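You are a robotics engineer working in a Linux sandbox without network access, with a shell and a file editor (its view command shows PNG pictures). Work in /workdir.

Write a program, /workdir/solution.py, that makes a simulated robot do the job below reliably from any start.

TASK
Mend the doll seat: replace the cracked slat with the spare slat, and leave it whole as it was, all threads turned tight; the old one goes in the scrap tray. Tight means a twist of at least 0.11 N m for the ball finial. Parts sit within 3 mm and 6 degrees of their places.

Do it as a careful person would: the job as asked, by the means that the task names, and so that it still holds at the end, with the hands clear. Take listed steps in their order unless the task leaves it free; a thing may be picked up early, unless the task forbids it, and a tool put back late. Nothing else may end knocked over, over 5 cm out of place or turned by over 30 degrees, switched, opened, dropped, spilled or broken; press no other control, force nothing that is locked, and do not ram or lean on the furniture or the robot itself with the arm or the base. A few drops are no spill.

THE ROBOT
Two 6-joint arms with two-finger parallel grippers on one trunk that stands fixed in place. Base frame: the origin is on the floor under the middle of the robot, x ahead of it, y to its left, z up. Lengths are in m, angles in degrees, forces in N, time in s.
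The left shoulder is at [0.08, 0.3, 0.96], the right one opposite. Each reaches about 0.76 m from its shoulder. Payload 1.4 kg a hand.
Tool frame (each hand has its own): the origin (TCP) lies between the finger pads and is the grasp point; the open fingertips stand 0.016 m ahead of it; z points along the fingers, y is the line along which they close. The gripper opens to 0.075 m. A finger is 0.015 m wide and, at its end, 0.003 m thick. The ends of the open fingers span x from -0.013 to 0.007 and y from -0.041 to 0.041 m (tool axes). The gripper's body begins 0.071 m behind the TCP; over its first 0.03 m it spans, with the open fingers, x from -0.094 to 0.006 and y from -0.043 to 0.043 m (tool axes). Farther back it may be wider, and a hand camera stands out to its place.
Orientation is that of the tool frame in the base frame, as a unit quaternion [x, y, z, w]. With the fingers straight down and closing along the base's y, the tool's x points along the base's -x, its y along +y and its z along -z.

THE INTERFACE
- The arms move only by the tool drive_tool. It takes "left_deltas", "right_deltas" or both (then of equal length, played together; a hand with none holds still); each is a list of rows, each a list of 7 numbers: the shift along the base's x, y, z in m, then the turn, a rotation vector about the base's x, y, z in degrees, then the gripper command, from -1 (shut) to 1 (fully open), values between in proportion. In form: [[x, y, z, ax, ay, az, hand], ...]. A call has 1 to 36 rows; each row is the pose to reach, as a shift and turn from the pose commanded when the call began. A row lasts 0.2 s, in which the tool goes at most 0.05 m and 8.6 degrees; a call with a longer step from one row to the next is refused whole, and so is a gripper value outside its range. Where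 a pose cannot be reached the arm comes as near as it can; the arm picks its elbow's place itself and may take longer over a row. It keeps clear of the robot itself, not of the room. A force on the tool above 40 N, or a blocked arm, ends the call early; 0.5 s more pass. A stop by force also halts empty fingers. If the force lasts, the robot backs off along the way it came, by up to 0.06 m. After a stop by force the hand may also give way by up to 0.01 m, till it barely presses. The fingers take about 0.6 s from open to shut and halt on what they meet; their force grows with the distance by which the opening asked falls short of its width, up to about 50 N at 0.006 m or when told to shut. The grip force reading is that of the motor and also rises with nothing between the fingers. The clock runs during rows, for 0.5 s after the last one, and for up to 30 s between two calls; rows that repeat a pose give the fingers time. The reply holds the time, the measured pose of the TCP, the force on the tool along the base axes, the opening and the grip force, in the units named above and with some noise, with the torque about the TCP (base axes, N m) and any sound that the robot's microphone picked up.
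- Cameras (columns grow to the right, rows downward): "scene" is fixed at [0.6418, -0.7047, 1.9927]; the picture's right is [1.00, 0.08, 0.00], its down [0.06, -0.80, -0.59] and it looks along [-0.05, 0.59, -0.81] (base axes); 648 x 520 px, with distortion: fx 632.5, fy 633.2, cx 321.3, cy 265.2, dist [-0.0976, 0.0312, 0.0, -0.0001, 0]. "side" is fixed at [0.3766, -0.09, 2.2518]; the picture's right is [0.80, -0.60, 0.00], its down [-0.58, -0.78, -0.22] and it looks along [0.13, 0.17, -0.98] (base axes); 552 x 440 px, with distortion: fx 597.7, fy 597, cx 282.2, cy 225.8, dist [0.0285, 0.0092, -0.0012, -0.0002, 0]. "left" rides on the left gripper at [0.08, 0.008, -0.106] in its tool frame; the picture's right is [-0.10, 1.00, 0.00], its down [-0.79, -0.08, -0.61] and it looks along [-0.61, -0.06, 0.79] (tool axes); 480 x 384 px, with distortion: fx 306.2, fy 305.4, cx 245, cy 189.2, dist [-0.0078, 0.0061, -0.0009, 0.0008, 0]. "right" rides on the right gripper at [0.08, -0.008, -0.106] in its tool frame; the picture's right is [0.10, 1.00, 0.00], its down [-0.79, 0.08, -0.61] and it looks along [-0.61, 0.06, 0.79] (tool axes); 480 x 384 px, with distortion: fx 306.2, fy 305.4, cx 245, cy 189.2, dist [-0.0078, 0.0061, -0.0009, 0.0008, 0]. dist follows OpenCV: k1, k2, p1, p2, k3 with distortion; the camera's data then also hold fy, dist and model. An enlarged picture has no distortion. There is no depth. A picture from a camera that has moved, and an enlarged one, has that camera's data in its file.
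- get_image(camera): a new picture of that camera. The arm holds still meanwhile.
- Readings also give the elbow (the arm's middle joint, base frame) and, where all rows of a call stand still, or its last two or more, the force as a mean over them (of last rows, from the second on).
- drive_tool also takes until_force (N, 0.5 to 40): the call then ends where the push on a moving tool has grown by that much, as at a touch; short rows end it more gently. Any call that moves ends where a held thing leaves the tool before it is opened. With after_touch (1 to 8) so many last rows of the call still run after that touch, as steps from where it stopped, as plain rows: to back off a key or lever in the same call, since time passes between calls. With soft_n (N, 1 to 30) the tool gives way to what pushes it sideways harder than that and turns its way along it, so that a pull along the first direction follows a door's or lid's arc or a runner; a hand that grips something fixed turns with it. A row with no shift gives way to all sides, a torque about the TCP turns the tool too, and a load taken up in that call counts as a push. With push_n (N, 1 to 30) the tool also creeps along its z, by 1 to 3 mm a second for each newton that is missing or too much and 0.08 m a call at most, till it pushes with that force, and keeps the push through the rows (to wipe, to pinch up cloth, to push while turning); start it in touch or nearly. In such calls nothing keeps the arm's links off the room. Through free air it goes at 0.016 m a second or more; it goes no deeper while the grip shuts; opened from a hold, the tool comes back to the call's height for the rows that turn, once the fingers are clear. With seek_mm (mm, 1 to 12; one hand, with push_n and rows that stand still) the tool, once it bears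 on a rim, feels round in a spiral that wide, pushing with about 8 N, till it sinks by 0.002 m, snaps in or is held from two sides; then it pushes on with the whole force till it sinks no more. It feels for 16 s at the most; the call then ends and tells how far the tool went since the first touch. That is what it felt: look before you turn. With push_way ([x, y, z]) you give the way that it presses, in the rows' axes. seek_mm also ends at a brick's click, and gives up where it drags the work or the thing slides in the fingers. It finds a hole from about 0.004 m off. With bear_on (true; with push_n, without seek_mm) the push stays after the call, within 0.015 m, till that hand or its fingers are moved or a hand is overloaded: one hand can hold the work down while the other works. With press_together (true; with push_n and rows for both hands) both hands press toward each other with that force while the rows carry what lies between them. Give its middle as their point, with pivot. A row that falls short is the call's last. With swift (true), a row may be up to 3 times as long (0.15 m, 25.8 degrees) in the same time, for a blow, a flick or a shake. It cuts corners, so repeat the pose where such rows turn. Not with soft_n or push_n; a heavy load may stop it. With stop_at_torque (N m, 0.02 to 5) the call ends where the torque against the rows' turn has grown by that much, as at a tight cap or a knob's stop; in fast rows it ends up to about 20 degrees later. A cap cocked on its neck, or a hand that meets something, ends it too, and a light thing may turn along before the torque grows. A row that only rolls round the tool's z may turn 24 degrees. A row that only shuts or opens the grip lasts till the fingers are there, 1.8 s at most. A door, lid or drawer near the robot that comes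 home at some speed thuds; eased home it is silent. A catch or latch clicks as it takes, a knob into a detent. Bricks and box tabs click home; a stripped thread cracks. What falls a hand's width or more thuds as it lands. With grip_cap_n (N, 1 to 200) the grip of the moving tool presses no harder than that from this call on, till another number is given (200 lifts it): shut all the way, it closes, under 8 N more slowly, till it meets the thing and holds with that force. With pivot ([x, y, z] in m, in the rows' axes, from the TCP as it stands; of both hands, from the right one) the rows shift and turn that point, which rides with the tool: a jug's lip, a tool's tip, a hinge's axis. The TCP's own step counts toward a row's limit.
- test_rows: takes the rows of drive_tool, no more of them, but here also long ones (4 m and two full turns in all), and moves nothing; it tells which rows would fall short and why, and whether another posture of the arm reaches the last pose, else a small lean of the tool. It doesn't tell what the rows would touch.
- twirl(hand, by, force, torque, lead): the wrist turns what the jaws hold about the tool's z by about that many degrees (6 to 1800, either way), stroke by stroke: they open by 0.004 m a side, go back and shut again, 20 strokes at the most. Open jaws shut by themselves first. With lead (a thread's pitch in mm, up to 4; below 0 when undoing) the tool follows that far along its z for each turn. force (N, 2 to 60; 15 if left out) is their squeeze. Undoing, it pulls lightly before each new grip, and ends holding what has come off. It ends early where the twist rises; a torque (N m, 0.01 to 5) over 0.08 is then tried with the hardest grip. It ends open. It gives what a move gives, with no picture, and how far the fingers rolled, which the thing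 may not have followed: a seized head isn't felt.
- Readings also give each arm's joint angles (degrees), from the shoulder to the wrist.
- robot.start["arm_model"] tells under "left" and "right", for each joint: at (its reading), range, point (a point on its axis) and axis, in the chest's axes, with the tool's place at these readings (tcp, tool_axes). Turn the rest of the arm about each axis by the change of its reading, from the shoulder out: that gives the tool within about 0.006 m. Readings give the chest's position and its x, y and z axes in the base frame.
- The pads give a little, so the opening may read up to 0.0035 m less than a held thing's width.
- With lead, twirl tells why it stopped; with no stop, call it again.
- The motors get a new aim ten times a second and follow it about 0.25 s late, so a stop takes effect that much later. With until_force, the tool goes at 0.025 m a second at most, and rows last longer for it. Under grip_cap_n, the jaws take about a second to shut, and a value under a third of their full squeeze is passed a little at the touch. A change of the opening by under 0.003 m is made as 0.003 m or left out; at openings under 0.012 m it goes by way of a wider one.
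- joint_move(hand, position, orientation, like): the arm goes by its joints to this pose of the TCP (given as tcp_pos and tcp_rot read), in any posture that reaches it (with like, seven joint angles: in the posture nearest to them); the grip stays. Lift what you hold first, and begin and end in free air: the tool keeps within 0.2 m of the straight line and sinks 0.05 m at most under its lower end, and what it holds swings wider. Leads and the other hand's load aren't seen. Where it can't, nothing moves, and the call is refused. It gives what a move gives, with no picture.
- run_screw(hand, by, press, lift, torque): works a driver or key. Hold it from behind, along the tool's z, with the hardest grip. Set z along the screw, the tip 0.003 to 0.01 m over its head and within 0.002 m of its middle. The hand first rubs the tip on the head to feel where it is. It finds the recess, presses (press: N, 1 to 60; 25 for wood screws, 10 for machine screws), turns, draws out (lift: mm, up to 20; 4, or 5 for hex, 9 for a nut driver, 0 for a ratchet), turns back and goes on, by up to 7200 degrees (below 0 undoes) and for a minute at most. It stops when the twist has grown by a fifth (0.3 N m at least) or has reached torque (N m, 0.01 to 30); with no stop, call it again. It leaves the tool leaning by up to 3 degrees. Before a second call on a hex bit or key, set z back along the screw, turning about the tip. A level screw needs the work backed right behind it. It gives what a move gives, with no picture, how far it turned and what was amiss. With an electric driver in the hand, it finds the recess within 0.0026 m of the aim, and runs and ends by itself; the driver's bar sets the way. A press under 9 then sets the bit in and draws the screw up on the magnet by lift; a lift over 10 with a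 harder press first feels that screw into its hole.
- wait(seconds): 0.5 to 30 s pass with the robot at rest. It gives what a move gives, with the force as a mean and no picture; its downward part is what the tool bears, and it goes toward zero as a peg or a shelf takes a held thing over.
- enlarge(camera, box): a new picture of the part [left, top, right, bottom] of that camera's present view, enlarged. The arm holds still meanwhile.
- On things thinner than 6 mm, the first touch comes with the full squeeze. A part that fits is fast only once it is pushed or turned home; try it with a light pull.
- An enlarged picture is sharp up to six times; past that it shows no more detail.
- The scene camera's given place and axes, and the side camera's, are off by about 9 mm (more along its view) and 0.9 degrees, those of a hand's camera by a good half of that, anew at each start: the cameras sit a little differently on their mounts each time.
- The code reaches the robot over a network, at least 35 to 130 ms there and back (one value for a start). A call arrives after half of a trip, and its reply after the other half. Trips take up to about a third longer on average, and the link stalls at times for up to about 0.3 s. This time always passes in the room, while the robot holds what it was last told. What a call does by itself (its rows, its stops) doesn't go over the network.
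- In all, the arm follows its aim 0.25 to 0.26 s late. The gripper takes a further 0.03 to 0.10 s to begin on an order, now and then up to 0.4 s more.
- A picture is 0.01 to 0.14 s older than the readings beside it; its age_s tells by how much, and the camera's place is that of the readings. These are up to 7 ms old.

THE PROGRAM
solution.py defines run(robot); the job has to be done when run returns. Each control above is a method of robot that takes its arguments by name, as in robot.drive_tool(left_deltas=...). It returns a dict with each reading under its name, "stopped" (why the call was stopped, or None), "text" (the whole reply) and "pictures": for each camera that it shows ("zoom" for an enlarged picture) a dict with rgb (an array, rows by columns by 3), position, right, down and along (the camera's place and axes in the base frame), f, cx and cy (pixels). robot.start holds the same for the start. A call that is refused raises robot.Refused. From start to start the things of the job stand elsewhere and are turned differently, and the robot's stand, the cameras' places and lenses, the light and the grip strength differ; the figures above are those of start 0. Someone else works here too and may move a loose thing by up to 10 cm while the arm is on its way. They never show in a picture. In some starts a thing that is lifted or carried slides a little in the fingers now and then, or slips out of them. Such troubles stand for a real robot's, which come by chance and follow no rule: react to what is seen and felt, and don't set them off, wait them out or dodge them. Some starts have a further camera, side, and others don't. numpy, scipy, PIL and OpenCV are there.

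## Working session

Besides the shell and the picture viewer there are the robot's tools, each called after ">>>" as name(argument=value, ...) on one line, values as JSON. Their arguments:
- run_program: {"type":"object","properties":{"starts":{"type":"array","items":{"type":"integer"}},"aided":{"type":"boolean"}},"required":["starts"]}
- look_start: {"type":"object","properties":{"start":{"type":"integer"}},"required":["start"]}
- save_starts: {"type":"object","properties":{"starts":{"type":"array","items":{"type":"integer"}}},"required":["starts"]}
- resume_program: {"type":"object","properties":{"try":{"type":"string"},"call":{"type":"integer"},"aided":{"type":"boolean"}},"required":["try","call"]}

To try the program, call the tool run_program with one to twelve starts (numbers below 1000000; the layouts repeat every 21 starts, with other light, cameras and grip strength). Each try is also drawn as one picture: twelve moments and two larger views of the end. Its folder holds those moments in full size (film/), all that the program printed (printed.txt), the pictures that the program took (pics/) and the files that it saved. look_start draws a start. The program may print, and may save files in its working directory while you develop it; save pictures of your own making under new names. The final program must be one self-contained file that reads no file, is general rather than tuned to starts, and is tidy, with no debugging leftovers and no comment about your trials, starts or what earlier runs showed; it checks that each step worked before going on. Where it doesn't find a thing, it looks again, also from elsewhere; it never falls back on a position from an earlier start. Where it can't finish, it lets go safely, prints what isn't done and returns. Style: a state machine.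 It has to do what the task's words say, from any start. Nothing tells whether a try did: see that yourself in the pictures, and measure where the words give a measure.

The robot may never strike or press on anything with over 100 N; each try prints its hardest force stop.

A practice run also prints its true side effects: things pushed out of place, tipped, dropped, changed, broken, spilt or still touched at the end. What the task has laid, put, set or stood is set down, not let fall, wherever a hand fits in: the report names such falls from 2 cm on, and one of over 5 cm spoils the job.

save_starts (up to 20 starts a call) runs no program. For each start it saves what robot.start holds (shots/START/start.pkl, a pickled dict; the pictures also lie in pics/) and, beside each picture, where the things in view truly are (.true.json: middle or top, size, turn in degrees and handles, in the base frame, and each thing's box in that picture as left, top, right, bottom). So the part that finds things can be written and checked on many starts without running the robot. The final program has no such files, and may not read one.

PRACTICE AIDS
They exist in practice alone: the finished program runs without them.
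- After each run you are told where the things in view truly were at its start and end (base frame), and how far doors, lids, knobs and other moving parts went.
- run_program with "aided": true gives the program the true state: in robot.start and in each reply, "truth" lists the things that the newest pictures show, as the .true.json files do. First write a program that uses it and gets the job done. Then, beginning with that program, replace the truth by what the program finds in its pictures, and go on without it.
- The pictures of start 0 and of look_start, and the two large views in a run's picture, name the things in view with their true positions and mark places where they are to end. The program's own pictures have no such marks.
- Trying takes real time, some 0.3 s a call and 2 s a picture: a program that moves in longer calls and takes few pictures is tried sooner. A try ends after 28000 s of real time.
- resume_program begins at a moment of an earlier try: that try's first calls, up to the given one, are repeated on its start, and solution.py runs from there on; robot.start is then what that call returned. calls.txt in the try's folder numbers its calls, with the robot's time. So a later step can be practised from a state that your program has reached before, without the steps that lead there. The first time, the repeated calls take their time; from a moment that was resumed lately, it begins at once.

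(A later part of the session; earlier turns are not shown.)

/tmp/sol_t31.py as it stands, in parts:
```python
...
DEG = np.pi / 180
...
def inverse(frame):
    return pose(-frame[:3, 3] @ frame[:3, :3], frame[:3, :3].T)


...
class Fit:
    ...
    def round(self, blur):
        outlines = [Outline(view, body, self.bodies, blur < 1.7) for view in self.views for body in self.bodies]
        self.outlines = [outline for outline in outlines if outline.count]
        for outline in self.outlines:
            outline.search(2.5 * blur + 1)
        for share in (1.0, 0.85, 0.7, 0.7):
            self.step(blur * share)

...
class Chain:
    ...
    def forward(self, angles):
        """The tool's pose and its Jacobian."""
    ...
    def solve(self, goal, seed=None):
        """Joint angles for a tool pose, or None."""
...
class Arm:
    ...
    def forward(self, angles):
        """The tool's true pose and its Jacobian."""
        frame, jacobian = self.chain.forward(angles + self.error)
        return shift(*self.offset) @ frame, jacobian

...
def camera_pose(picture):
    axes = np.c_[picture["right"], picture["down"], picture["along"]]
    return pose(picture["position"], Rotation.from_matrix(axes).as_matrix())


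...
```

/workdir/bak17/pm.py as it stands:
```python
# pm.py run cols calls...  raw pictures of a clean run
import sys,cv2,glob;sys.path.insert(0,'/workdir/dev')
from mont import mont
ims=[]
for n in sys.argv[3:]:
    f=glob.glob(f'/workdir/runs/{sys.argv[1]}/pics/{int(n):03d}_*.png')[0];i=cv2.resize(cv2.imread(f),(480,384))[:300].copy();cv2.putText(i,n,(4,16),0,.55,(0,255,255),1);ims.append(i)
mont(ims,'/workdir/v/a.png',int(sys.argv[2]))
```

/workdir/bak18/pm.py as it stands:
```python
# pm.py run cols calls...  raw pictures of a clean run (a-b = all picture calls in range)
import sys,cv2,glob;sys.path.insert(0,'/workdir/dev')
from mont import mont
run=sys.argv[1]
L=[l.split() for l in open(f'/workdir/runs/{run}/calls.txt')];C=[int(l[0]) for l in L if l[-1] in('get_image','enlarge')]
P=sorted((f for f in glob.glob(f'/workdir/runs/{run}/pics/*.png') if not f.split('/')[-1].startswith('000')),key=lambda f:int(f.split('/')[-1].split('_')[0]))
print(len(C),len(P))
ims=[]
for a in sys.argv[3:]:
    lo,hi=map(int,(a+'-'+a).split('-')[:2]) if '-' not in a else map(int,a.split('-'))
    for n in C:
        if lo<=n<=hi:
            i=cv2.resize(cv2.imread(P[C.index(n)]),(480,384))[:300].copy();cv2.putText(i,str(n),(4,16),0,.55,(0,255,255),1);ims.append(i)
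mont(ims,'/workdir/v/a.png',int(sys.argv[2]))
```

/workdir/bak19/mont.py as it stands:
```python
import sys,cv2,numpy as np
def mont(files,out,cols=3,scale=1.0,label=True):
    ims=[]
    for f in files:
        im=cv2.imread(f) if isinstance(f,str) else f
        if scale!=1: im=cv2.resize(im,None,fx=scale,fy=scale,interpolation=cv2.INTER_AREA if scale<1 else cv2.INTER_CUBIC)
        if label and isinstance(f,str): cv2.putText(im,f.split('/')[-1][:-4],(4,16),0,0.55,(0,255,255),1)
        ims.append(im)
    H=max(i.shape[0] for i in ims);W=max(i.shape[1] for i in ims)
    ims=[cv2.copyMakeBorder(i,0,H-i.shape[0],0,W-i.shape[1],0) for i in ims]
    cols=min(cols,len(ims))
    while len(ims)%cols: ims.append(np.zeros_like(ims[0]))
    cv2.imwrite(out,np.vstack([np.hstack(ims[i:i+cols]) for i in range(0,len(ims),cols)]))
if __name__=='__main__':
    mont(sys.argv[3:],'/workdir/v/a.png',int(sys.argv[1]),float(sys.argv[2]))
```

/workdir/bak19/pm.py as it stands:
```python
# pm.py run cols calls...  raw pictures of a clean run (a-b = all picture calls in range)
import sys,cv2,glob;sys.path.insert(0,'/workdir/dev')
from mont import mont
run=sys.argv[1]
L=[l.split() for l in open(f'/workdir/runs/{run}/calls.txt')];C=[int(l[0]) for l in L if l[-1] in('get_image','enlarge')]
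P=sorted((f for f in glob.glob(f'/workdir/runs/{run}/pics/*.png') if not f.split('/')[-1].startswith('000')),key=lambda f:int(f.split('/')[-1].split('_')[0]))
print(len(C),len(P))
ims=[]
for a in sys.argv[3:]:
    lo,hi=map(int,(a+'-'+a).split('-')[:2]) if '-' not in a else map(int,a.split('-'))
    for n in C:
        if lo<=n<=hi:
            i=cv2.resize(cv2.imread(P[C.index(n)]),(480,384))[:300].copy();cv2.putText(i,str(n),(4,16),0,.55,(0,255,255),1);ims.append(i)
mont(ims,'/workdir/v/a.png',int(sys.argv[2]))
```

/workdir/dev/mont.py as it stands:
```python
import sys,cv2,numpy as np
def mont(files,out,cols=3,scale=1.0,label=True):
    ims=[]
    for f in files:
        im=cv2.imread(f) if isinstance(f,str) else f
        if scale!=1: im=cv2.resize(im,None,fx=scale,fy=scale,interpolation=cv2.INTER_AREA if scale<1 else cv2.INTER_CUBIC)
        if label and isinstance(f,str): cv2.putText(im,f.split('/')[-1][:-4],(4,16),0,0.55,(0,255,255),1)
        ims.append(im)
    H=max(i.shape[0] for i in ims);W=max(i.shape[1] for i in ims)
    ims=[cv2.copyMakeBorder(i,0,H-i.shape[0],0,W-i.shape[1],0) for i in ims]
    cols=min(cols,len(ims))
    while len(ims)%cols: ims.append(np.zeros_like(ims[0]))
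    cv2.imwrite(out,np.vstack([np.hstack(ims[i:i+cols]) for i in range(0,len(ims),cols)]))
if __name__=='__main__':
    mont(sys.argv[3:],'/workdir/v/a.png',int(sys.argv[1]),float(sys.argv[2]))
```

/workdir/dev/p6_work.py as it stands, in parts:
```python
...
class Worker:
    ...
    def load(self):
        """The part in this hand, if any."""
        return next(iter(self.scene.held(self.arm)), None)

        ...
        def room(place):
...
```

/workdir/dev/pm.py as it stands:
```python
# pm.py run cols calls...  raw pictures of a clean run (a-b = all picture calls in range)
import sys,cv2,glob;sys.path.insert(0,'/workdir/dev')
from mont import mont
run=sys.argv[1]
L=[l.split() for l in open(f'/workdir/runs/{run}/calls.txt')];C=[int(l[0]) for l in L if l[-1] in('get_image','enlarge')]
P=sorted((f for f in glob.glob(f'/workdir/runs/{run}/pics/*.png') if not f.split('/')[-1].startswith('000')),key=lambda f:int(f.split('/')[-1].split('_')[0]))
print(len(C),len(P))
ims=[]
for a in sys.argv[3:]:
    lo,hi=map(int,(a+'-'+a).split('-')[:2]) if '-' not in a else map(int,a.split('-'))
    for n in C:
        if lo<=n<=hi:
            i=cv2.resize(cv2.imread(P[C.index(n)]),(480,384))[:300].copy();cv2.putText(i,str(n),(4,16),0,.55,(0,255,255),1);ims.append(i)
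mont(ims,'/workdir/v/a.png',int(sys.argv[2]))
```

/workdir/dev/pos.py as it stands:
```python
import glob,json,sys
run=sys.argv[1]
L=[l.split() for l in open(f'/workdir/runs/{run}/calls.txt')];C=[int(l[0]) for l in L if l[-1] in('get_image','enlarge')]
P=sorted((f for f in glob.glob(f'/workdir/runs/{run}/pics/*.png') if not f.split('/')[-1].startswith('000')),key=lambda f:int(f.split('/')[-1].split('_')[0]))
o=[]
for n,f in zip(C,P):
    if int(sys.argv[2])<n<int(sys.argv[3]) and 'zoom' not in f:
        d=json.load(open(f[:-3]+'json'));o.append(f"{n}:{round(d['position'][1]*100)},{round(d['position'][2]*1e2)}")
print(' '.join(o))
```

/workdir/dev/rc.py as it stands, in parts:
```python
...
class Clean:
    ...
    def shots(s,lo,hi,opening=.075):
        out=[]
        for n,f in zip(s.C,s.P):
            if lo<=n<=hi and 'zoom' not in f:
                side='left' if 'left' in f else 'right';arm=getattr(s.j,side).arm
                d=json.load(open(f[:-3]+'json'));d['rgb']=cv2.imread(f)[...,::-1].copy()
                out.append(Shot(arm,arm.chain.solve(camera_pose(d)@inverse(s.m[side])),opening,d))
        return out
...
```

>>> run_program(starts=[113,121,122,123,124,125,126,127,128,129,130,131])

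```text
start 113: the program ran to its end; ended at 2251 s after 1387 calls; force stops 0; side effects: none; picture: runs/087_start113/film.png
truly, at the start (base frame, m): doll seat frame middle [0.371, 0.044, 0.815], turned -8.0 degrees; spare slat middle [0.217, 0.318, 0.746], turned -47.0 degrees; back slat middle [0.379, 0.103, 0.835], turned -8.0 degrees; back slat middle [0.379, 0.103, 0.869], turned -8.0 degrees; top rail middle [0.379, 0.103, 0.903], turned -8.0 degrees; ball finial middle [0.308, 0.113, 0.916], turned -8.0 degrees; ball finial middle [0.451, 0.092, 0.916], turned -8.0 degrees; cracked slat middle [0.379, 0.103, 0.801], turned -8.0 degrees; scrap top [0.601, -0.12, 0.724], turned -50.0 degrees; slat stand middle [0.239, 0.339, 0.73], turned -47.0 degrees; scrap tray middle [0.601, -0.12, 0.737], turned -50.0 degrees
truly, at the end (base frame, m): doll seat frame middle [0.378, 0.053, 0.815], turned -10.0 degrees; spare slat middle [0.389, 0.111, 0.801], turned -10.0 degrees; back slat middle [0.389, 0.111, 0.835], turned -10.0 degrees; back slat middle [0.388, 0.111, 0.869], turned -10.0 degrees; top rail middle [0.388, 0.11, 0.903], turned -10.0 degrees; ball finial middle [0.317, 0.123, 0.916], turned 91.0 degrees; ball finial middle [0.459, 0.099, 0.916], turned 82.0 degrees; cracked slat middle [0.603, -0.136, 0.741], turned 104.0 degrees; scrap top [0.596, -0.122, 0.724], turned -49.0 degrees; slat stand middle [0.239, 0.339, 0.73], turned -47.0 degrees; scrap tray middle [0.596, -0.122, 0.737], turned -49.0 degrees
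Done: the seat is mended.

start 121: the program ran to its end; ended at 2178 s after 1359 calls; force stops 0; side effects: none; picture: runs/087_start121/film.png
truly, at the start (base frame, m): doll seat frame middle [0.429, 0.099, 0.815], turned -64.0 degrees; spare slat middle [0.22, 0.299, 0.746], turned -38.0 degrees; back slat middle [0.482, 0.125, 0.835], turned -64.0 degrees; back slat middle [0.482, 0.125, 0.869], turned -64.0 degrees; top rail middle [0.482, 0.125, 0.903], turned -64.0 degrees; ball finial middle [0.45, 0.19, 0.916], turned -64.0 degrees; ball finial middle [0.514, 0.061, 0.916], turned -64.0 degrees; cracked slat middle [0.482, 0.125, 0.801], turned -64.0 degrees; scrap top [0.709, -0.148, 0.724], turned -77.0 degrees; slat stand middle [0.238, 0.322, 0.73], turned -38.0 degrees; scrap tray middle [0.709, -0.148, 0.737], turned -77.0 degrees
truly, at the end (base frame, m): doll seat frame middle [0.429, 0.111, 0.815], turned -64.0 degrees; spare slat middle [0.481, 0.136, 0.801], turned -64.0 degrees; back slat middle [0.481, 0.136, 0.835], turned -64.0 degrees; back slat middle [0.482, 0.136, 0.869], turned -64.0 degrees; top rail middle [0.48, 0.137, 0.903], turned -64.0 degrees; ball finial middle [0.45, 0.201, 0.916], turned 32.0 degrees; ball finial middle [0.513, 0.072, 0.916], turned -12.0 degrees; cracked slat middle [0.716, -0.158, 0.728], turned 100.0 degrees; scrap top [0.703, -0.155, 0.724], turned -73.0 degrees; slat stand middle [0.238, 0.323, 0.73], turned -38.0 degrees
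Done: the seat is mended.

start 122: the program ran to its end; ended at 2737 s after 1854 calls; force stops 0; side effects: none; picture: runs/087_start122/film.png
truly, at the start (base frame, m): doll seat frame middle [0.468, 0.306, 0.815], turned -86.0 degrees; spare slat middle [0.21, 0.453, 0.746], turned -46.0 degrees; back slat middle [0.527, 0.311, 0.835], turned -86.0 degrees; back slat middle [0.527, 0.311, 0.869], turned -86.0 degrees; top rail middle [0.527, 0.311, 0.903], turned -86.0 degrees; ball finial middle [0.521, 0.382, 0.916], turned -86.0 degrees; ball finial middle [0.532, 0.239, 0.916], turned -86.0 degrees; cracked slat middle [0.527, 0.311, 0.801], turned -86.0 degrees; scrap top [0.654, 0.015, 0.724], turned -67.0 degrees; slat stand middle [0.231, 0.474, 0.73], turned -46.0 degrees; scrap tray middle [0.654, 0.015, 0.737], turned -67.0 degrees; glue bottle middle [0.315, 0.98, 1.106], turned -45.0 degrees
truly, at the end (base frame, m): doll seat frame middle [0.443, 0.314, 0.815], turned -72.0 degrees; spare slat middle [0.499, 0.332, 0.801], turned 107.0 degrees; back slat middle [0.5, 0.331, 0.835], turned -72.0 degrees; back slat middle [0.499, 0.331, 0.869], turned -72.0 degrees; top rail middle [0.499, 0.332, 0.903], turned -72.0 degrees; ball finial middle [0.477, 0.4, 0.916], turned 119.0 degrees; ball finial middle [0.521, 0.263, 0.916], turned -18.0 degrees; cracked slat middle [0.677, 0.037, 0.728], turned -54.0 degrees; scrap top [0.655, 0.017, 0.724], turned -67.0 degrees; slat stand middle [0.232, 0.474, 0.73], turned -46.0 degrees
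Done: the seat is mended.

start 123: the program ran to its end; ended at 2585 s after 1586 calls; force stops 0; side effects: none; picture: runs/087_start123/film.png
truly, at the start (base frame, m): doll seat frame middle [0.388, 0.084, 0.815], turned 18.0 degrees; spare slat middle [0.2, 0.285, 0.746], turned -48.0 degrees; back slat middle [0.37, 0.14, 0.835], turned 18.0 degrees; back slat middle [0.37, 0.14, 0.869], turned 18.0 degrees; top rail middle [0.37, 0.14, 0.903], turned 18.0 degrees; ball finial middle [0.301, 0.118, 0.916], turned 18.0 degrees; ball finial middle [0.438, 0.162, 0.916], turned 18.0 degrees; cracked slat middle [0.37, 0.14, 0.801], turned 18.0 degrees; scrap top [0.585, -0.113, 0.724], turned -55.0 degrees; slat stand middle [0.222, 0.305, 0.73], turned -48.0 degrees; scrap tray middle [0.585, -0.113, 0.737], turned -55.0 degrees
truly, at the end (base frame, m): 
fetch: the left finial is not to be seen
Done: the seat is mended.

start 124: the program ran to its end; ended at 2403 s after 1570 calls; force stops 0; side effects: none; picture: runs/087_start124/film.png
truly, at the start (base frame, m): doll seat frame middle [0.513, 0.309, 0.815], turned 12.0 degrees; spare slat middle [0.216, 0.444, 0.746], turned -63.0 degrees; back slat middle [0.501, 0.367, 0.835], turned 12.0 degrees; back slat middle [0.501, 0.367, 0.869], turned 12.0 degrees; top rail middle [0.501, 0.367, 0.903], turned 12.0 degrees; ball finial middle [0.43, 0.352, 0.916], turned 12.0 degrees; ball finial middle [0.571, 0.382, 0.916], turned 12.0 degrees; cracked slat middle [0.501, 0.367, 0.801], turned 12.0 degrees; scrap top [0.61, -0.006, 0.724], turned -46.0 degrees; slat stand middle [0.243, 0.457, 0.73], turned -63.0 degrees; glue bottle middle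 [0.28, 0.945, 1.106], turned -45.0 degrees; scrap tray middle [0.61, -0.006, 0.737], turned -46.0 degrees
truly, at the end (base frame, m): doll seat frame middle [0.51, 0.319, 0.815], turned 7.0 degrees; spare slat middle [0.502, 0.377, 0.801], turned 8.0 degrees; back slat middle [0.502, 0.377, 0.835], turned 8.0 degrees; back slat middle [0.502, 0.377, 0.869], turned 8.0 degrees; top rail middle [0.502, 0.377, 0.903], turned 7.0 degrees; ball finial middle [0.431, 0.368, 0.916], turned -42.0 degrees; ball finial middle [0.574, 0.386, 0.916], turned 43.0 degrees; cracked slat middle [0.628, -0.011, 0.728], turned 105.0 degrees; scrap top [0.613, -0.005, 0.724], turned -46.0 degrees; slat stand middle [0.243, 0.457, 0.73], turned -63.0 degrees; glue bottle middle [0.28, 0.945, 1.106], turned -45.0 degrees
Done: the seat is mended.

start 125: the program ran to its end; ended at 1637 s after 1033 calls; force stops 0; side effects: none; picture: runs/087_start125/film.png
truly, at the start (base frame, m): doll seat frame middle [0.44, 0.114, 0.815], turned -101.0 degrees; spare slat middle [0.315, 0.363, 0.746], turned -49.0 degrees; back slat middle [0.498, 0.102, 0.835], turned -101.0 degrees; back slat middle [0.498, 0.102, 0.869], turned -101.0 degrees; top rail middle [0.498, 0.102, 0.903], turned -101.0 degrees; ball finial middle [0.512, 0.173, 0.916], turned -101.0 degrees; ball finial middle [0.484, 0.032, 0.916], turned -101.0 degrees; cracked slat middle [0.498, 0.102, 0.801], turned -101.0 degrees; scrap top [0.704, -0.069, 0.724], turned -26.0 degrees; slat stand middle [0.337, 0.383, 0.73], turned -49.0 degrees; scrap tray middle [0.704, -0.069, 0.737], turned -26.0 degrees
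truly, at the end (base frame, m): doll seat frame middle [0.401, 0.111, 0.815], turned -71.0 degrees; spare slat middle [0.456, 0.13, 0.801], turned -71.0 degrees; back slat middle [0.456, 0.131, 0.835], turned -72.0 degrees; back slat middle [0.541, 0.505, 0.724], turned -52.0 degrees; top rail middle [0.49, 0.516, 0.736], turned 132.0 degrees; ball finial middle [0.444, 0.356, 0.744], turned 0.0 degrees; ball finial middle [0.6, 0.365, 0.735], turned -69.0 degrees; cracked slat middle [0.712, -0.068, 0.728], turned 109.0 degrees; scrap top [0.704, -0.07, 0.724], turned -26.0 degrees; slat stand middle [0.338, 0.383, 0.73], turned -48.0 degrees
park: the left arm cannot reach [0.525 0.545 0.762]
park: the top slat is not to be seen
fetch: the top slat is out of reach
fetch: the top slat is out of reach
fetch: the top slat is out of reach
fetch: the top slat is out of reach
fetch: the top slat is out of reach
fetch: the top slat is out of reach
Not done: the top slat is not in its place; the top rail is not in its place; the right finial is not in its place; the left finial is not in its place; the right finial is not tight; the left finial is not tight; the seat is not back where it stood

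start 126: the program ran to its end; ended at 2338 s after 1491 calls; force stops 0; side effects: none; picture: runs/087_start126/film.png
truly, at the start (base frame, m): doll seat frame middle [0.509, 0.222, 0.815], turned 30.0 degrees; spare slat middle [0.203, 0.344, 0.746], turned -63.0 degrees; back slat middle [0.479, 0.273, 0.835], turned 30.0 degrees; back slat middle [0.479, 0.273, 0.869], turned 30.0 degrees; top rail middle [0.479, 0.273, 0.903], turned 30.0 degrees; ball finial middle [0.417, 0.237, 0.916], turned 30.0 degrees; ball finial middle [0.542, 0.309, 0.916], turned 30.0 degrees; cracked slat middle [0.479, 0.273, 0.801], turned 30.0 degrees; scrap top [0.683, -0.094, 0.724], turned -41.0 degrees; slat stand middle [0.23, 0.358, 0.73], turned -63.0 degrees; scrap tray middle [0.683, -0.094, 0.737], turned -41.0 degrees
truly, at the end (base frame, m): doll seat frame middle [0.525, 0.232, 0.815], turned 33.0 degrees; spare slat middle [0.494, 0.282, 0.801], turned 33.0 degrees; back slat middle [0.494, 0.282, 0.835], turned 33.0 degrees; back slat middle [0.493, 0.282, 0.869], turned 32.0 degrees; top rail middle [0.493, 0.281, 0.903], turned 33.0 degrees; ball finial middle [0.433, 0.243, 0.916], turned 127.0 degrees; ball finial middle [0.554, 0.321, 0.916], turned 79.0 degrees; cracked slat middle [0.693, -0.086, 0.728], turned -61.0 degrees; scrap top [0.685, -0.094, 0.724], turned -41.0 degrees; slat stand middle [0.231, 0.358, 0.73], turned -63.0 degrees; glue bottle middle [0.28, 0.874, 1.106], turned -45.0 degrees
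Done: the seat is mended.

start 127: the program ran to its end; ended at 3068 s after 1976 calls; force stops 0; side effects: none; picture: runs/087_start127/film.png
truly, at the start (base frame, m): doll seat frame middle [0.433, 0.063, 0.815], turned -55.0 degrees; spare slat middle [0.231, 0.272, 0.746], turned -38.0 degrees; back slat middle [0.481, 0.097, 0.835], turned -55.0 degrees; back slat middle [0.481, 0.097, 0.869], turned -55.0 degrees; top rail middle [0.481, 0.097, 0.903], turned -55.0 degrees; ball finial middle [0.44, 0.156, 0.916], turned -55.0 degrees; ball finial middle [0.523, 0.038, 0.916], turned -55.0 degrees; cracked slat middle [0.481, 0.097, 0.801], turned -55.0 degrees; scrap top [0.652, -0.16, 0.724], turned -47.0 degrees; slat stand middle [0.249, 0.296, 0.73], turned -38.0 degrees; scrap tray middle [0.652, -0.16, 0.737], turned -47.0 degrees
truly, at the end (base frame, m): doll seat frame middle [0.447, 0.065, 0.815], turned -55.0 degrees; spare slat middle [0.495, 0.098, 0.801], turned -55.0 degrees; back slat middle [0.495, 0.099, 0.835], turned -55.0 degrees; back slat middle [0.495, 0.099, 0.869], turned -55.0 degrees; top rail middle [0.494, 0.099, 0.903], turned -55.0 degrees; ball finial middle [0.454, 0.158, 0.916], turned 143.0 degrees; ball finial middle [0.536, 0.04, 0.916], turned -34.0 degrees; cracked slat middle [0.654, -0.151, 0.728], turned -70.0 degrees; scrap top [0.652, -0.16, 0.724], turned -47.0 degrees; slat stand middle [0.25, 0.297, 0.73], turned -38.0 degrees; scrap tray middle [0.652, -0.16, 0.737], turned -47.0 degrees
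fetch: the right finial is not to be seen
Done: the seat is mended.

start 128: the program ran to its end; ended at 2422 s after 1503 calls; force stops 0; side effects: none; picture: runs/087_start128/film.png
truly, at the start (base frame, m): doll seat frame middle [0.501, 0.189, 0.815], turned -7.0 degrees; spare slat middle [0.256, 0.422, 0.746], turned -53.0 degrees; back slat middle [0.508, 0.248, 0.835], turned -7.0 degrees; back slat middle [0.508, 0.248, 0.869], turned -7.0 degrees; top rail middle [0.508, 0.248, 0.903], turned -7.0 degrees; ball finial middle [0.437, 0.257, 0.916], turned -7.0 degrees; ball finial middle [0.579, 0.239, 0.916], turned -7.0 degrees; cracked slat middle [0.508, 0.248, 0.801], turned -7.0 degrees; scrap top [0.688, -0.031, 0.724], turned -38.0 degrees; slat stand middle [0.28, 0.44, 0.73], turned -53.0 degrees; scrap tray middle [0.688, -0.031, 0.737], turned -38.0 degrees
truly, at the end (base frame, m): doll seat frame middle [0.501, 0.211, 0.815], turned -7.0 degrees; spare slat middle [0.508, 0.27, 0.801], turned -7.0 degrees; back slat middle [0.508, 0.27, 0.835], turned -7.0 degrees; back slat middle [0.508, 0.27, 0.869], turned -7.0 degrees; top rail middle [0.508, 0.27, 0.903], turned -7.0 degrees; ball finial middle [0.437, 0.279, 0.916], turned 113.0 degrees; ball finial middle [0.58, 0.261, 0.916], turned -90.0 degrees; cracked slat middle [0.7, -0.031, 0.728], turned 101.0 degrees; scrap top [0.688, -0.031, 0.724], turned -37.0 degrees; slat stand middle [0.281, 0.441, 0.73], turned -53.0 degrees
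Done: the seat is mended.

start 129: the program ran to its end; ended at 2609 s after 1610 calls; force stops 0; side effects: none; picture: runs/087_start129/film.png
truly, at the start (base frame, m): doll seat frame middle [0.446, 0.089, 0.815], turned -19.0 degrees; spare slat middle [0.291, 0.289, 0.746], turned -40.0 degrees; back slat middle [0.465, 0.145, 0.835], turned -19.0 degrees; back slat middle [0.465, 0.145, 0.869], turned -19.0 degrees; top rail middle [0.465, 0.145, 0.903], turned -19.0 degrees; ball finial middle [0.396, 0.168, 0.916], turned -19.0 degrees; ball finial middle [0.533, 0.122, 0.916], turned -19.0 degrees; cracked slat middle [0.465, 0.145, 0.801], turned -19.0 degrees; scrap top [0.737, -0.176, 0.724], turned -66.0 degrees; slat stand middle [0.311, 0.312, 0.73], turned -40.0 degrees; scrap tray middle [0.737, -0.176, 0.737], turned -66.0 degrees
truly, at the end (base frame, m): doll seat frame middle [0.454, 0.112, 0.815], turned -25.0 degrees; spare slat middle [0.479, 0.165, 0.801], turned -25.0 degrees; back slat middle [0.478, 0.165, 0.835], turned -25.0 degrees; back slat middle [0.478, 0.165, 0.869], turned -25.0 degrees; top rail middle [0.479, 0.165, 0.903], turned -25.0 degrees; ball finial middle [0.413, 0.196, 0.916], turned 79.0 degrees; ball finial middle [0.544, 0.135, 0.916], turned 43.0 degrees; cracked slat middle [0.758, -0.183, 0.728], turned 85.0 degrees; scrap top [0.739, -0.176, 0.724], turned -65.0 degrees; slat stand middle [0.311, 0.313, 0.73], turned -40.0 degrees
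park: the left arm cannot reach [0.576 0.344 0.767]
fetch: the left finial is not to be seen
Done: the seat is mended.

start 130: the program ran to its end; ended at 2413 s after 1624 calls; force stops 0; side effects: none; picture: runs/087_start130/film.png
truly, at the start (base frame, m): doll seat frame middle [0.444, 0.078, 0.815], turned 2.0 degrees; spare slat middle [0.199, 0.287, 0.746], turned -37.0 degrees; back slat middle [0.442, 0.137, 0.835], turned 2.0 degrees; back slat middle [0.442, 0.137, 0.869], turned 2.0 degrees; top rail middle [0.442, 0.137, 0.903], turned 2.0 degrees; ball finial middle [0.37, 0.134, 0.916], turned 2.0 degrees; ball finial middle [0.514, 0.14, 0.916], turned 2.0 degrees; cracked slat middle [0.442, 0.137, 0.801], turned 2.0 degrees; scrap top [0.636, -0.122, 0.724], turned -56.0 degrees; slat stand middle [0.216, 0.311, 0.73], turned -37.0 degrees; scrap tray middle [0.636, -0.122, 0.737], turned -56.0 degrees
truly, at the end (base frame, m): doll seat frame middle [0.451, 0.085, 0.815], turned 4.0 degrees; spare slat middle [0.447, 0.144, 0.801], turned 4.0 degrees; back slat middle [0.447, 0.144, 0.835], turned 4.0 degrees; back slat middle [0.447, 0.143, 0.869], turned 4.0 degrees; top rail middle [0.447, 0.143, 0.903], turned 4.0 degrees; ball finial middle [0.375, 0.138, 0.916], turned 104.0 degrees; ball finial middle [0.518, 0.149, 0.916], turned 73.0 degrees; cracked slat middle [0.638, -0.139, 0.728], turned 96.0 degrees; scrap top [0.636, -0.122, 0.724], turned -56.0 degrees; slat stand middle [0.217, 0.312, 0.73], turned -36.0 degrees; scrap tray middle [0.636, -0.122, 0.737], turned -56.0 degrees
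Done: the seat is mended.

start 131: the program ran to its end; ended at 2309 s after 1511 calls; force stops 0; side effects: none; picture: runs/087_start131/film.png
truly, at the start (base frame, m): doll seat frame middle [0.385, 0.087, 0.815], turned -16.0 degrees; spare slat middle [0.209, 0.315, 0.746], turned -54.0 degrees; back slat middle [0.401, 0.144, 0.835], turned -16.0 degrees; back slat middle [0.401, 0.144, 0.869], turned -16.0 degrees; top rail middle [0.401, 0.144, 0.903], turned -16.0 degrees; ball finial middle [0.332, 0.164, 0.916], turned -16.0 degrees; ball finial middle [0.471, 0.124, 0.916], turned -16.0 degrees; cracked slat middle [0.401, 0.144, 0.801], turned -16.0 degrees; scrap top [0.601, -0.091, 0.724], turned -34.0 degrees; slat stand middle [0.233, 0.332, 0.73], turned -54.0 degrees; scrap tray middle [0.601, -0.091, 0.737], turned -34.0 degrees
truly, at the end (base frame, m): 
Done: the seat is mended.
```

```bash
cd /workdir/dev; python3 - <<'E'
import glob,json,cv2,sys
from mont import mont
ims=[]
for r in ('087_start123','087_start131'):
    d='/workdir/runs/'+r
    P=sorted(glob.glob(d+'/pics/*.png'),key=lambda f:int(f.split('/')[-1].split('_')[0]))
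    ims+=[cv2.resize(cv2.imread(f),(480,384)) for f in P[-2:]]
    f=cv2.imread(d+'/film.png');ims.append(cv2.resize(f[600:1000,70:570],(480,384),interpolation=cv2.INTER_CUBIC))
mont(ims,'/workdir/v/b.png',3)
E
python3 pos.py 087_start125 330 560; grep -n "def measure" p6_work.py
```

```text
333:18,98 338:18,98 343:18,98 348:18,98 353:18,98 358:18,98 363:18,98 368:17,98 375:17,98 380:17,98 383:-1,98 384:-1,98 386:-1,98 390:18,99 397:18,98 404:18,98 407:-1,98 408:-1,98 410:-1,98 413:-1,99 420:36,103 422:35,82 423:35,82 426:35,81 430:35,79 433:35,82 437:25,106 439:25,102 441:25,100 443:25,100 445:25,103 450:60,107 452:61,87 453:61,87 475:39,106 477:40,85 478:40,85 482:41,84 487:40,82 490:40,85 495:24,106 497:24,99 499:24,96 506:24,96 508:24,96 510:24,100 512:24,103 517:60,107 519:61,87 520:61,87 524:62,86 529:62,85 532:61,86 543:47,108 546:56,113 549:44,114 552:24,113 555:14,112 558:34,112
392:    def measure(self, part):
```

View /workdir/v/b.png

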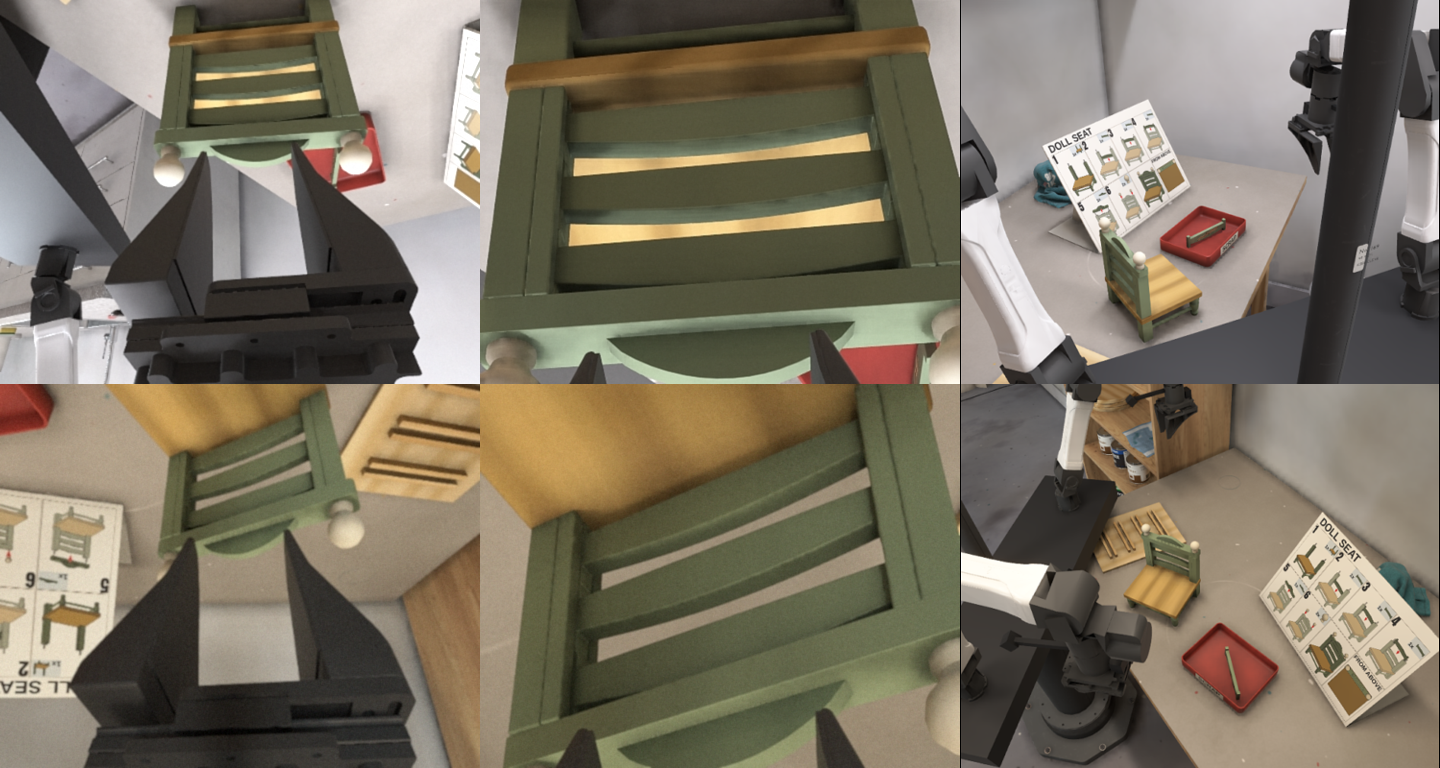

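View /workdir/runs/087_start125/film.png

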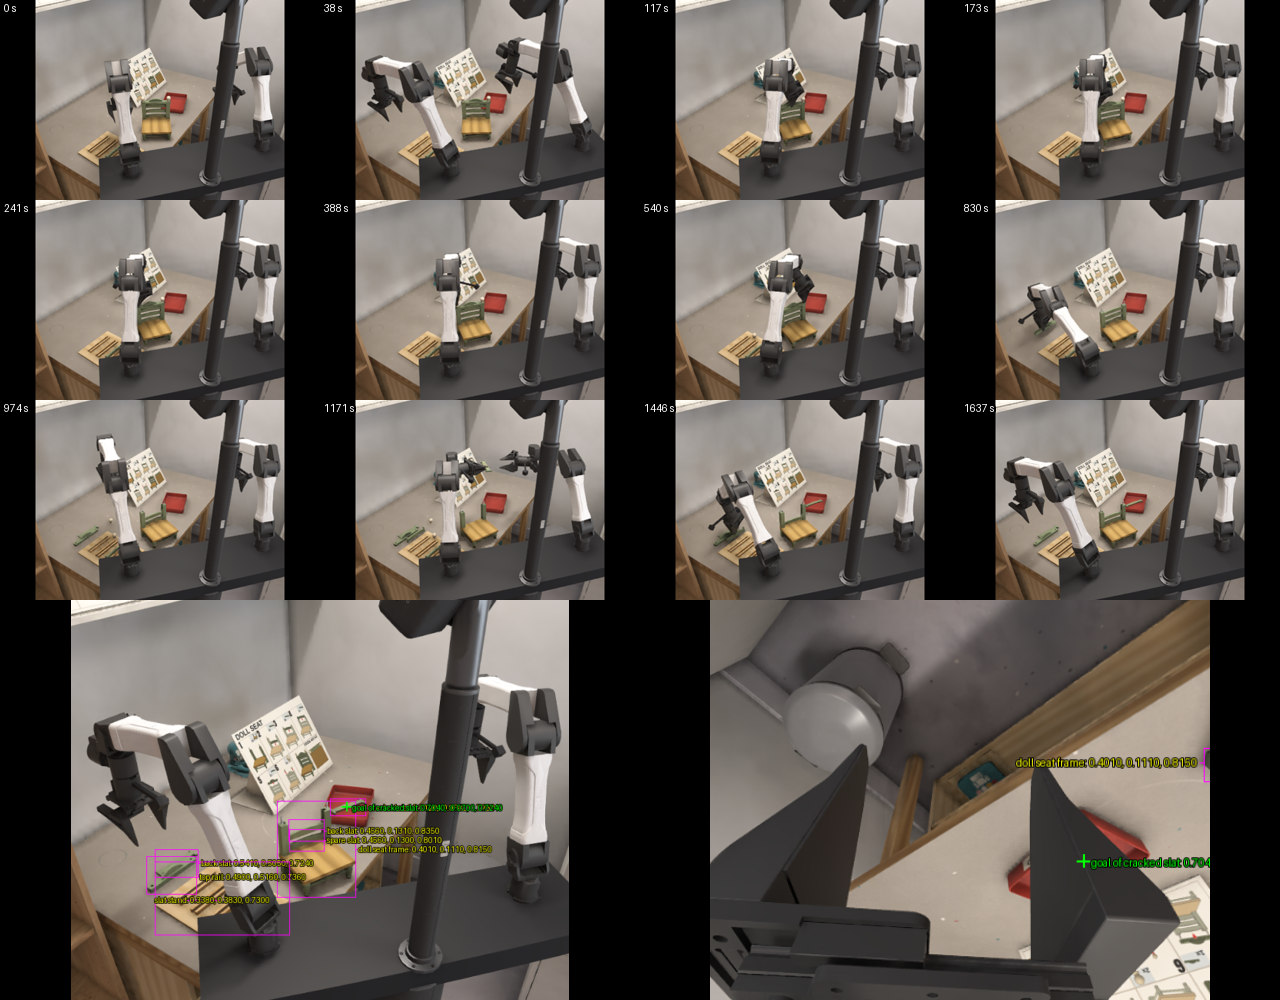

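>>> save_starts(starts=[125,129])

```text
shots/125: start.pkl, pics/000_scene.true.json, pics/000_right.true.json, pics/000_left.true.json, pics/000_side.true.json
shots/129: start.pkl, pics/000_scene.true.json, pics/000_right.true.json, pics/000_left.true.json, pics/000_side.true.json
```

```bash
cd /workdir/dev; python3 pm.py 087_start125 3 452 487 490 519-532 546 | tail -1; sed -n 516,536p ../runs/087_start125/calls.txt | tr '\n' ';'
```

```text
323 323
516 898.9 s joint_move;517 899.0 s get_image;518 902.5 s drive_tool;519 902.5 s get_image;520 903.0 s get_image;521 905.5 s enlarge;522 905.6 s enlarge;523 907.9 s drive_tool;524 908.0 s get_image;525 910.1 s drive_tool;526 911.9 s drive_tool;527 913.7 s drive_tool;528 914.7 s drive_tool;529 914.7 s get_image;530 916.3 s drive_tool;531 918.1 s drive_tool;532 918.2 s get_image;533 921.9 s drive_tool;534 924.1 s drive_tool;535 929.5 s drive_tool;536 930.3 s joint_move;
```

View /workdir/v/a.png

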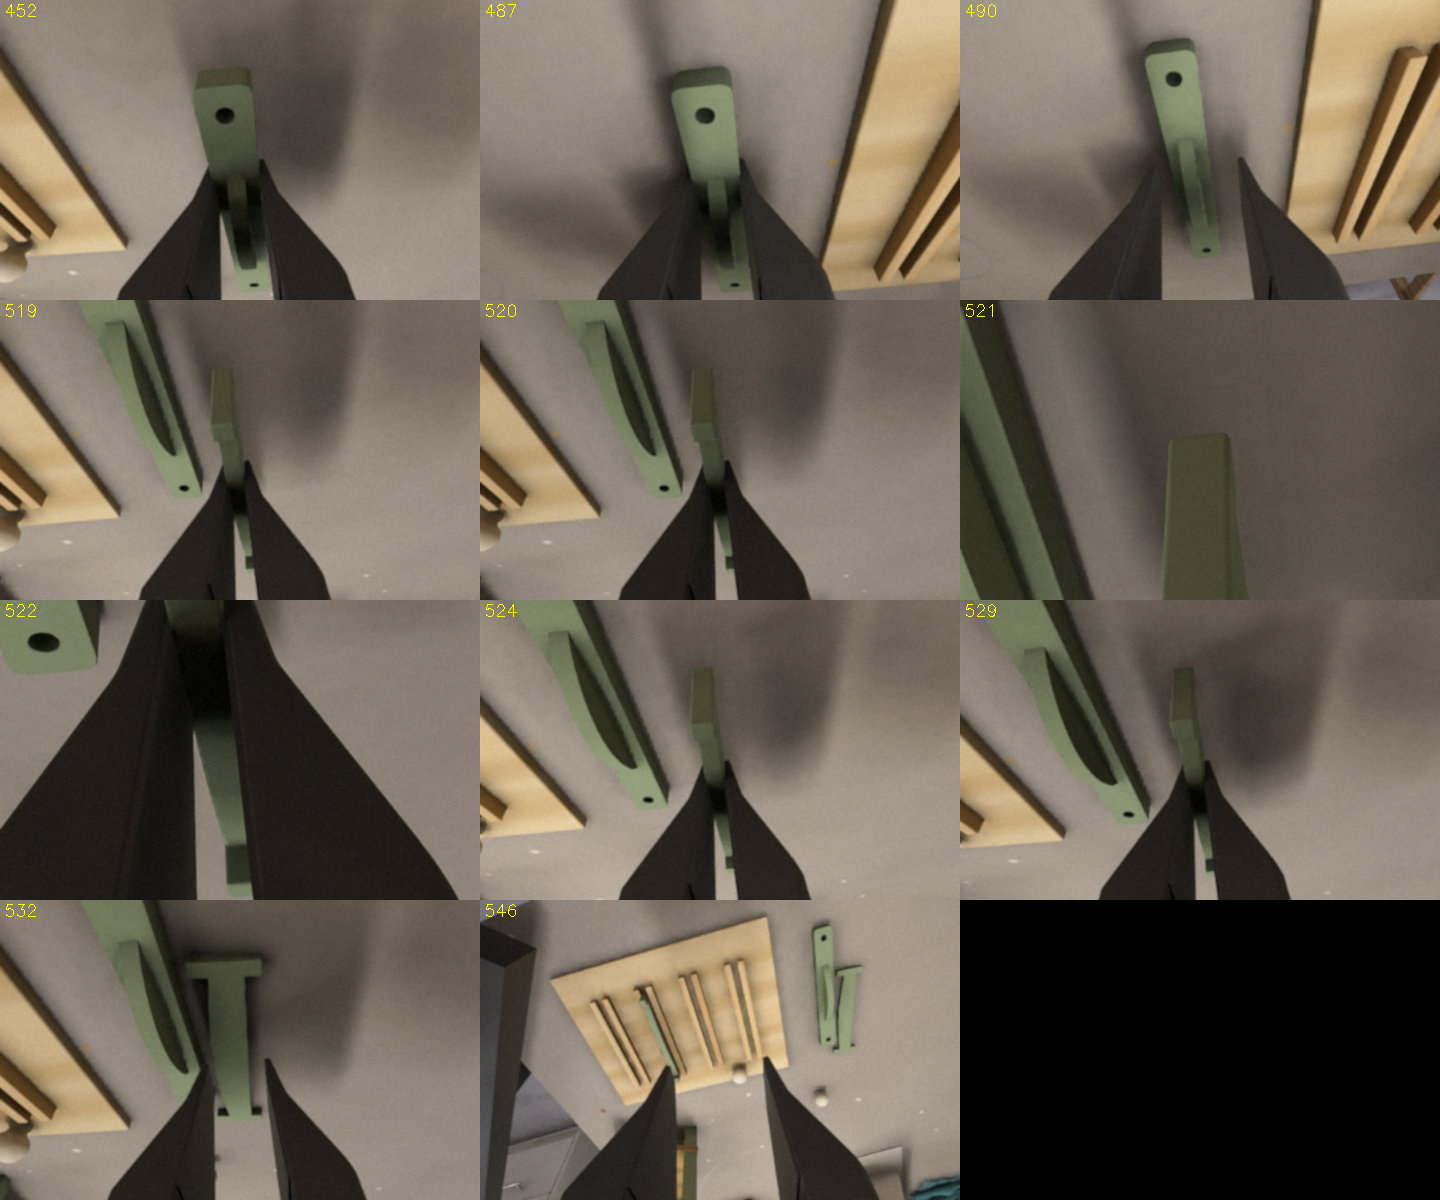

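```bash
cd /workdir/dev; cat p1_geom.py p2_shapes.py dims.py p3_vision.py p4_arm.py p5_scene.py p6_work.py p7_job.py dbg.py xdev.py e26.py > /tmp/sol_t31.py; echo "CP=None" >> /tmp/sol_t31.py
cat > t75.py <<'E'
exec(open('/workdir/dev/rc.py').read())
c=Clean('087_start125');arm=c.j.left.arm
print('limits',(arm.chain.limits/DEG).round().tolist())
for n in (452,478,482,487,519,524,529,532):
    s=c.shots(n,n)[0];T=arm.chain.forward(s.angles)[0]
    print(n,(s.angles/DEG).round(1),(T[:3,3]*1e3).round(1),round(arm.chain.room(s.angles),1),flush=True)
# postures at every low picture over the table beyond the stand, for the runs with saved starts
for run in sorted(os.path.basename(d) for r in ('081','087') for d in glob.glob(f'/workdir/runs/{r}_*')):
    if not os.path.exists(f"/workdir/shots/{run.split('t')[-1]}"): continue
    c=Clean(run);arm=c.j.left.arm;o=[];last=-99
    for n,f in zip(c.C,c.P):
        if 'left' in f and n<620:
            d=json.load(open(f[:-3]+'json'));T=camera_pose(d)@inverse(c.m['left'])
            if T[2,3]<.785:
                a=arm.chain.solve(T);e=(round(T[2,3]*1e3),round(a[2]/DEG),round(arm.chain.room(a)))
                if n-last>15: o.append(e)
                else: o[-1]=min(o[-1],e)
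                last=n
    print(run,o,flush=True)
E
timeout 100 python3 t75.py; grep -n "^USUAL_LAG\|^STIFFNESS\|^TOUCH\|^PLAY" p4_arm.py
```

```text
limits [[-148.0, 173.0], [-88.0, 118.0], [2.0, 175.0], [-88.0, 88.0], [2.0, 178.0], [-118.0, 118.0]]
452 [-23.7  74.6  33.2  70.6  84.6 -76. ] [527.2 535.  768.9] 17.4
478 [-23.3  59.6  64.   58.6 102.3 105. ] [509.6 486.9 762.2] 13.0
482 [-23.5  62.3  60.1  59.9 101.5 105.1] [516.9 489.1 756.9] 12.9
487 [-23.2  64.9  59.6  60.  101.7 105.1] [510.2 484.8 736.9] 12.9
519 [-24.1  71.1  36.9  67.8  79.7 -76.1] [537.3 527.2 781.6] 20.2
524 [-24.7  79.   23.6  73.3  78.8 -77. ] [545.5 534.1 769.9] 14.7
6:STIFFNESS = np.array([80.0, 80.0, 80.0, 10.0, 10.0, 10.0])
7:PLAY = np.array([0.2, 0.03, 0.08, 0.0, 0.13, 0.06]) * DEG
8:USUAL_LAG = np.array([[0.4, 1.25, 0.85, 1.15, 1.05, 1.0], [-0.35, -1.65, -1.3, -1.2, -1.0, -1.05]]) * DEG
9:TOUCH = 2.5     # the push, in N, beyond what it takes to get the shoulder movingTraceback (most recent call last):
  File "/workdir/dev/t75.py", line 5, in <module>
    s=c.shots(n,n)[0];T=arm.chain.forward(s.angles)[0]
                        ~~~~~~~~~~~~~~~~~^^^^^^^^^^
  File "<string>", line 643, in forward
TypeError: unsupported operand type(s) for -: 'NoneType' and 'float'
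```

```bash
cd /workdir/dev; sed -i 's/for n in (452,478,482,487,519,524,529,532)/for n in ()/; s/a=arm.chain.solve(T);e=/a=arm.chain.solve(T);a=np.zeros(6) if a is None else a;e=/' t75.py; timeout 100 python3 t75.py; grep -h " down \[" ../runs/0[6-8]*/log.txt | python3 -c "
import sys,re,numpy as np
z=np.array([float(re.findall(r'-?[\d.]+',l.split('[')[1])[2]) for l in sys.stdin]);print(len(z),np.percentile(z,[0,5,25,50,75,90,95,99,100]).round(1),np.sort(z)[-12:])"; sed -n '/    def solve/,/^class Link/p' p4_arm.py | head -50; cat t54.py | head -50
```

```text
limits [[-148.0, 173.0], [-88.0, 118.0], [2.0, 175.0], [-88.0, 88.0], [2.0, 178.0], [-118.0, 118.0]]
081_start103 [(752, 125, 36), (742, 85, 63), (739, 60, 24), (749, 78, 24), (748, 93, 22)]
081_start105 [(747, 37, 19), (749, 98, 71), (738, 89, 32), (750, 102, 33), (758, 113, 35), (757, 157, 18), (758, 122, 44)]
081_start111 [(747, 48, 26), (755, 95, 70), (742, 60, 26), (753, 79, 23), (751, 93, 23), (764, 146, 12)]
081_start112 [(744, 61, 29), (737, 104, 71), (736, 87, 36), (748, 101, 36), (747, 112, 38), (758, 145, 30), (757, 111, 47)]
081_start113 [(744, 53, 25), (743, 74, 56), (741, 86, 44), (748, 101, 47), (748, 112, 49), (759, 147, 28), (755, 128, 43)]
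081_start114 [(741, 75, 39), (747, 117, 58), (740, 107, 53), (751, 119, 56), (752, 127, 48), (759, 136, 39), (757, 145, 30)]
081_start115 [(744, 75, 41), (730, 99, 69), (738, 73, 33), (752, 89, 36), (752, 102, 37)]
081_start116 [(743, 77, 46), (740, 102, 71), (738, 77, 29), (748, 93, 30), (747, 105, 30), (758, 151, 24), (755, 119, 24)]
081_start117 [(754, 101, 59), (753, 82, 63), (741, 51, 28), (751, 72, 39), (760, 88, 34), (762, 135, 35)]
081_start118 [(746, 39, 19), (740, 97, 70), (737, 85, 44), (745, 100, 46), (745, 112, 48), (759, 152, 23), (771, 115, 53)]
081_start119 [(746, 55, 37), (749, 78, 62), (740, 57, 31), (751, 78, 35), (749, 93, 36), (759, 150, 25)]
081_start120 [(746, 33, 14), (739, 94, 68), (738, 67, 36), (748, 86, 46), (752, 97, 50), (756, 152, 23), (762, 116, 48)]
087_start113 [(744, 52, 25), (743, 72, 55), (739, 87, 44), (748, 101, 47), (749, 112, 49), (757, 147, 28)]
087_start125 [(754, 100, 57), (744, 81, 62), (769, 33, 17), (737, 60, 13), (758, 0, -2)]
087_start129 [(773, 43, 20), (743, 37, 18), (739, 97, 68), (738, 85, 46), (749, 98, 54), (758, 115, 58)]
311 [-7.4 -1.2  0.5  1.4  3.1  5.2  8.2 14.5 22.4] [ 9.08  9.4   9.6   9.72  9.78 10.25 12.65 13.39 14.59 17.44 20.68 22.36]
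    def solve(self, goal, seed=None):
        """Joint angles for a tool pose, or None."""
        if seed is None:
            seed = self.zero.copy()
            out = goal[:3, 3] - self.points[0]
            swing = np.arctan2(out[1], out[0])
            seed[0] = swing * self.axes[0, 2]
            seed[5] = wrap(heading(goal) + 180 - swing / DEG) * DEG * np.sign(self.axes[5, 2])
        angles = seed.copy()
        for _ in range(30):
            frame, jacobian = self.forward(angles)
            miss = gap(frame, goal)
            if np.linalg.norm(miss) < 1e-6:
                return angles
            step = np.linalg.solve(jacobian.T @ jacobian + 1e-6 * np.eye(6), jacobian.T @ miss)
            angles = angles + step * min(1, 0.4 / np.abs(step).max())
        return None

    def room(self, angles):
        """Degrees left to the nearest joint limit."""
        if angles is None:
            return -90.0
        return np.minimum(angles - self.limits[:, 0], self.limits[:, 1] - angles).min() / DEG


class Link:
exec(open('t31.py').read().split("if __name__")[0])
out=[]
def sd(w,part,place):
    tool=place@part.grip;L=inverse(w.scene.stand.world)
    out.append(f"{''.join(x[0] for x in part.name.split())}{(carry(L,place[:3,3])[:2]*1e3).round().astype(int).tolist()}r{round(w.reach(part.grip,[place]))}")
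    set_down(w,part,place)
Worker.set_down=sd
for n in range(int(sys.argv[1]),21,2):
    out.clear();r=play(n,0);print(n,r[0],len(r[2]),*out,r[3] or '',flush=True)
```

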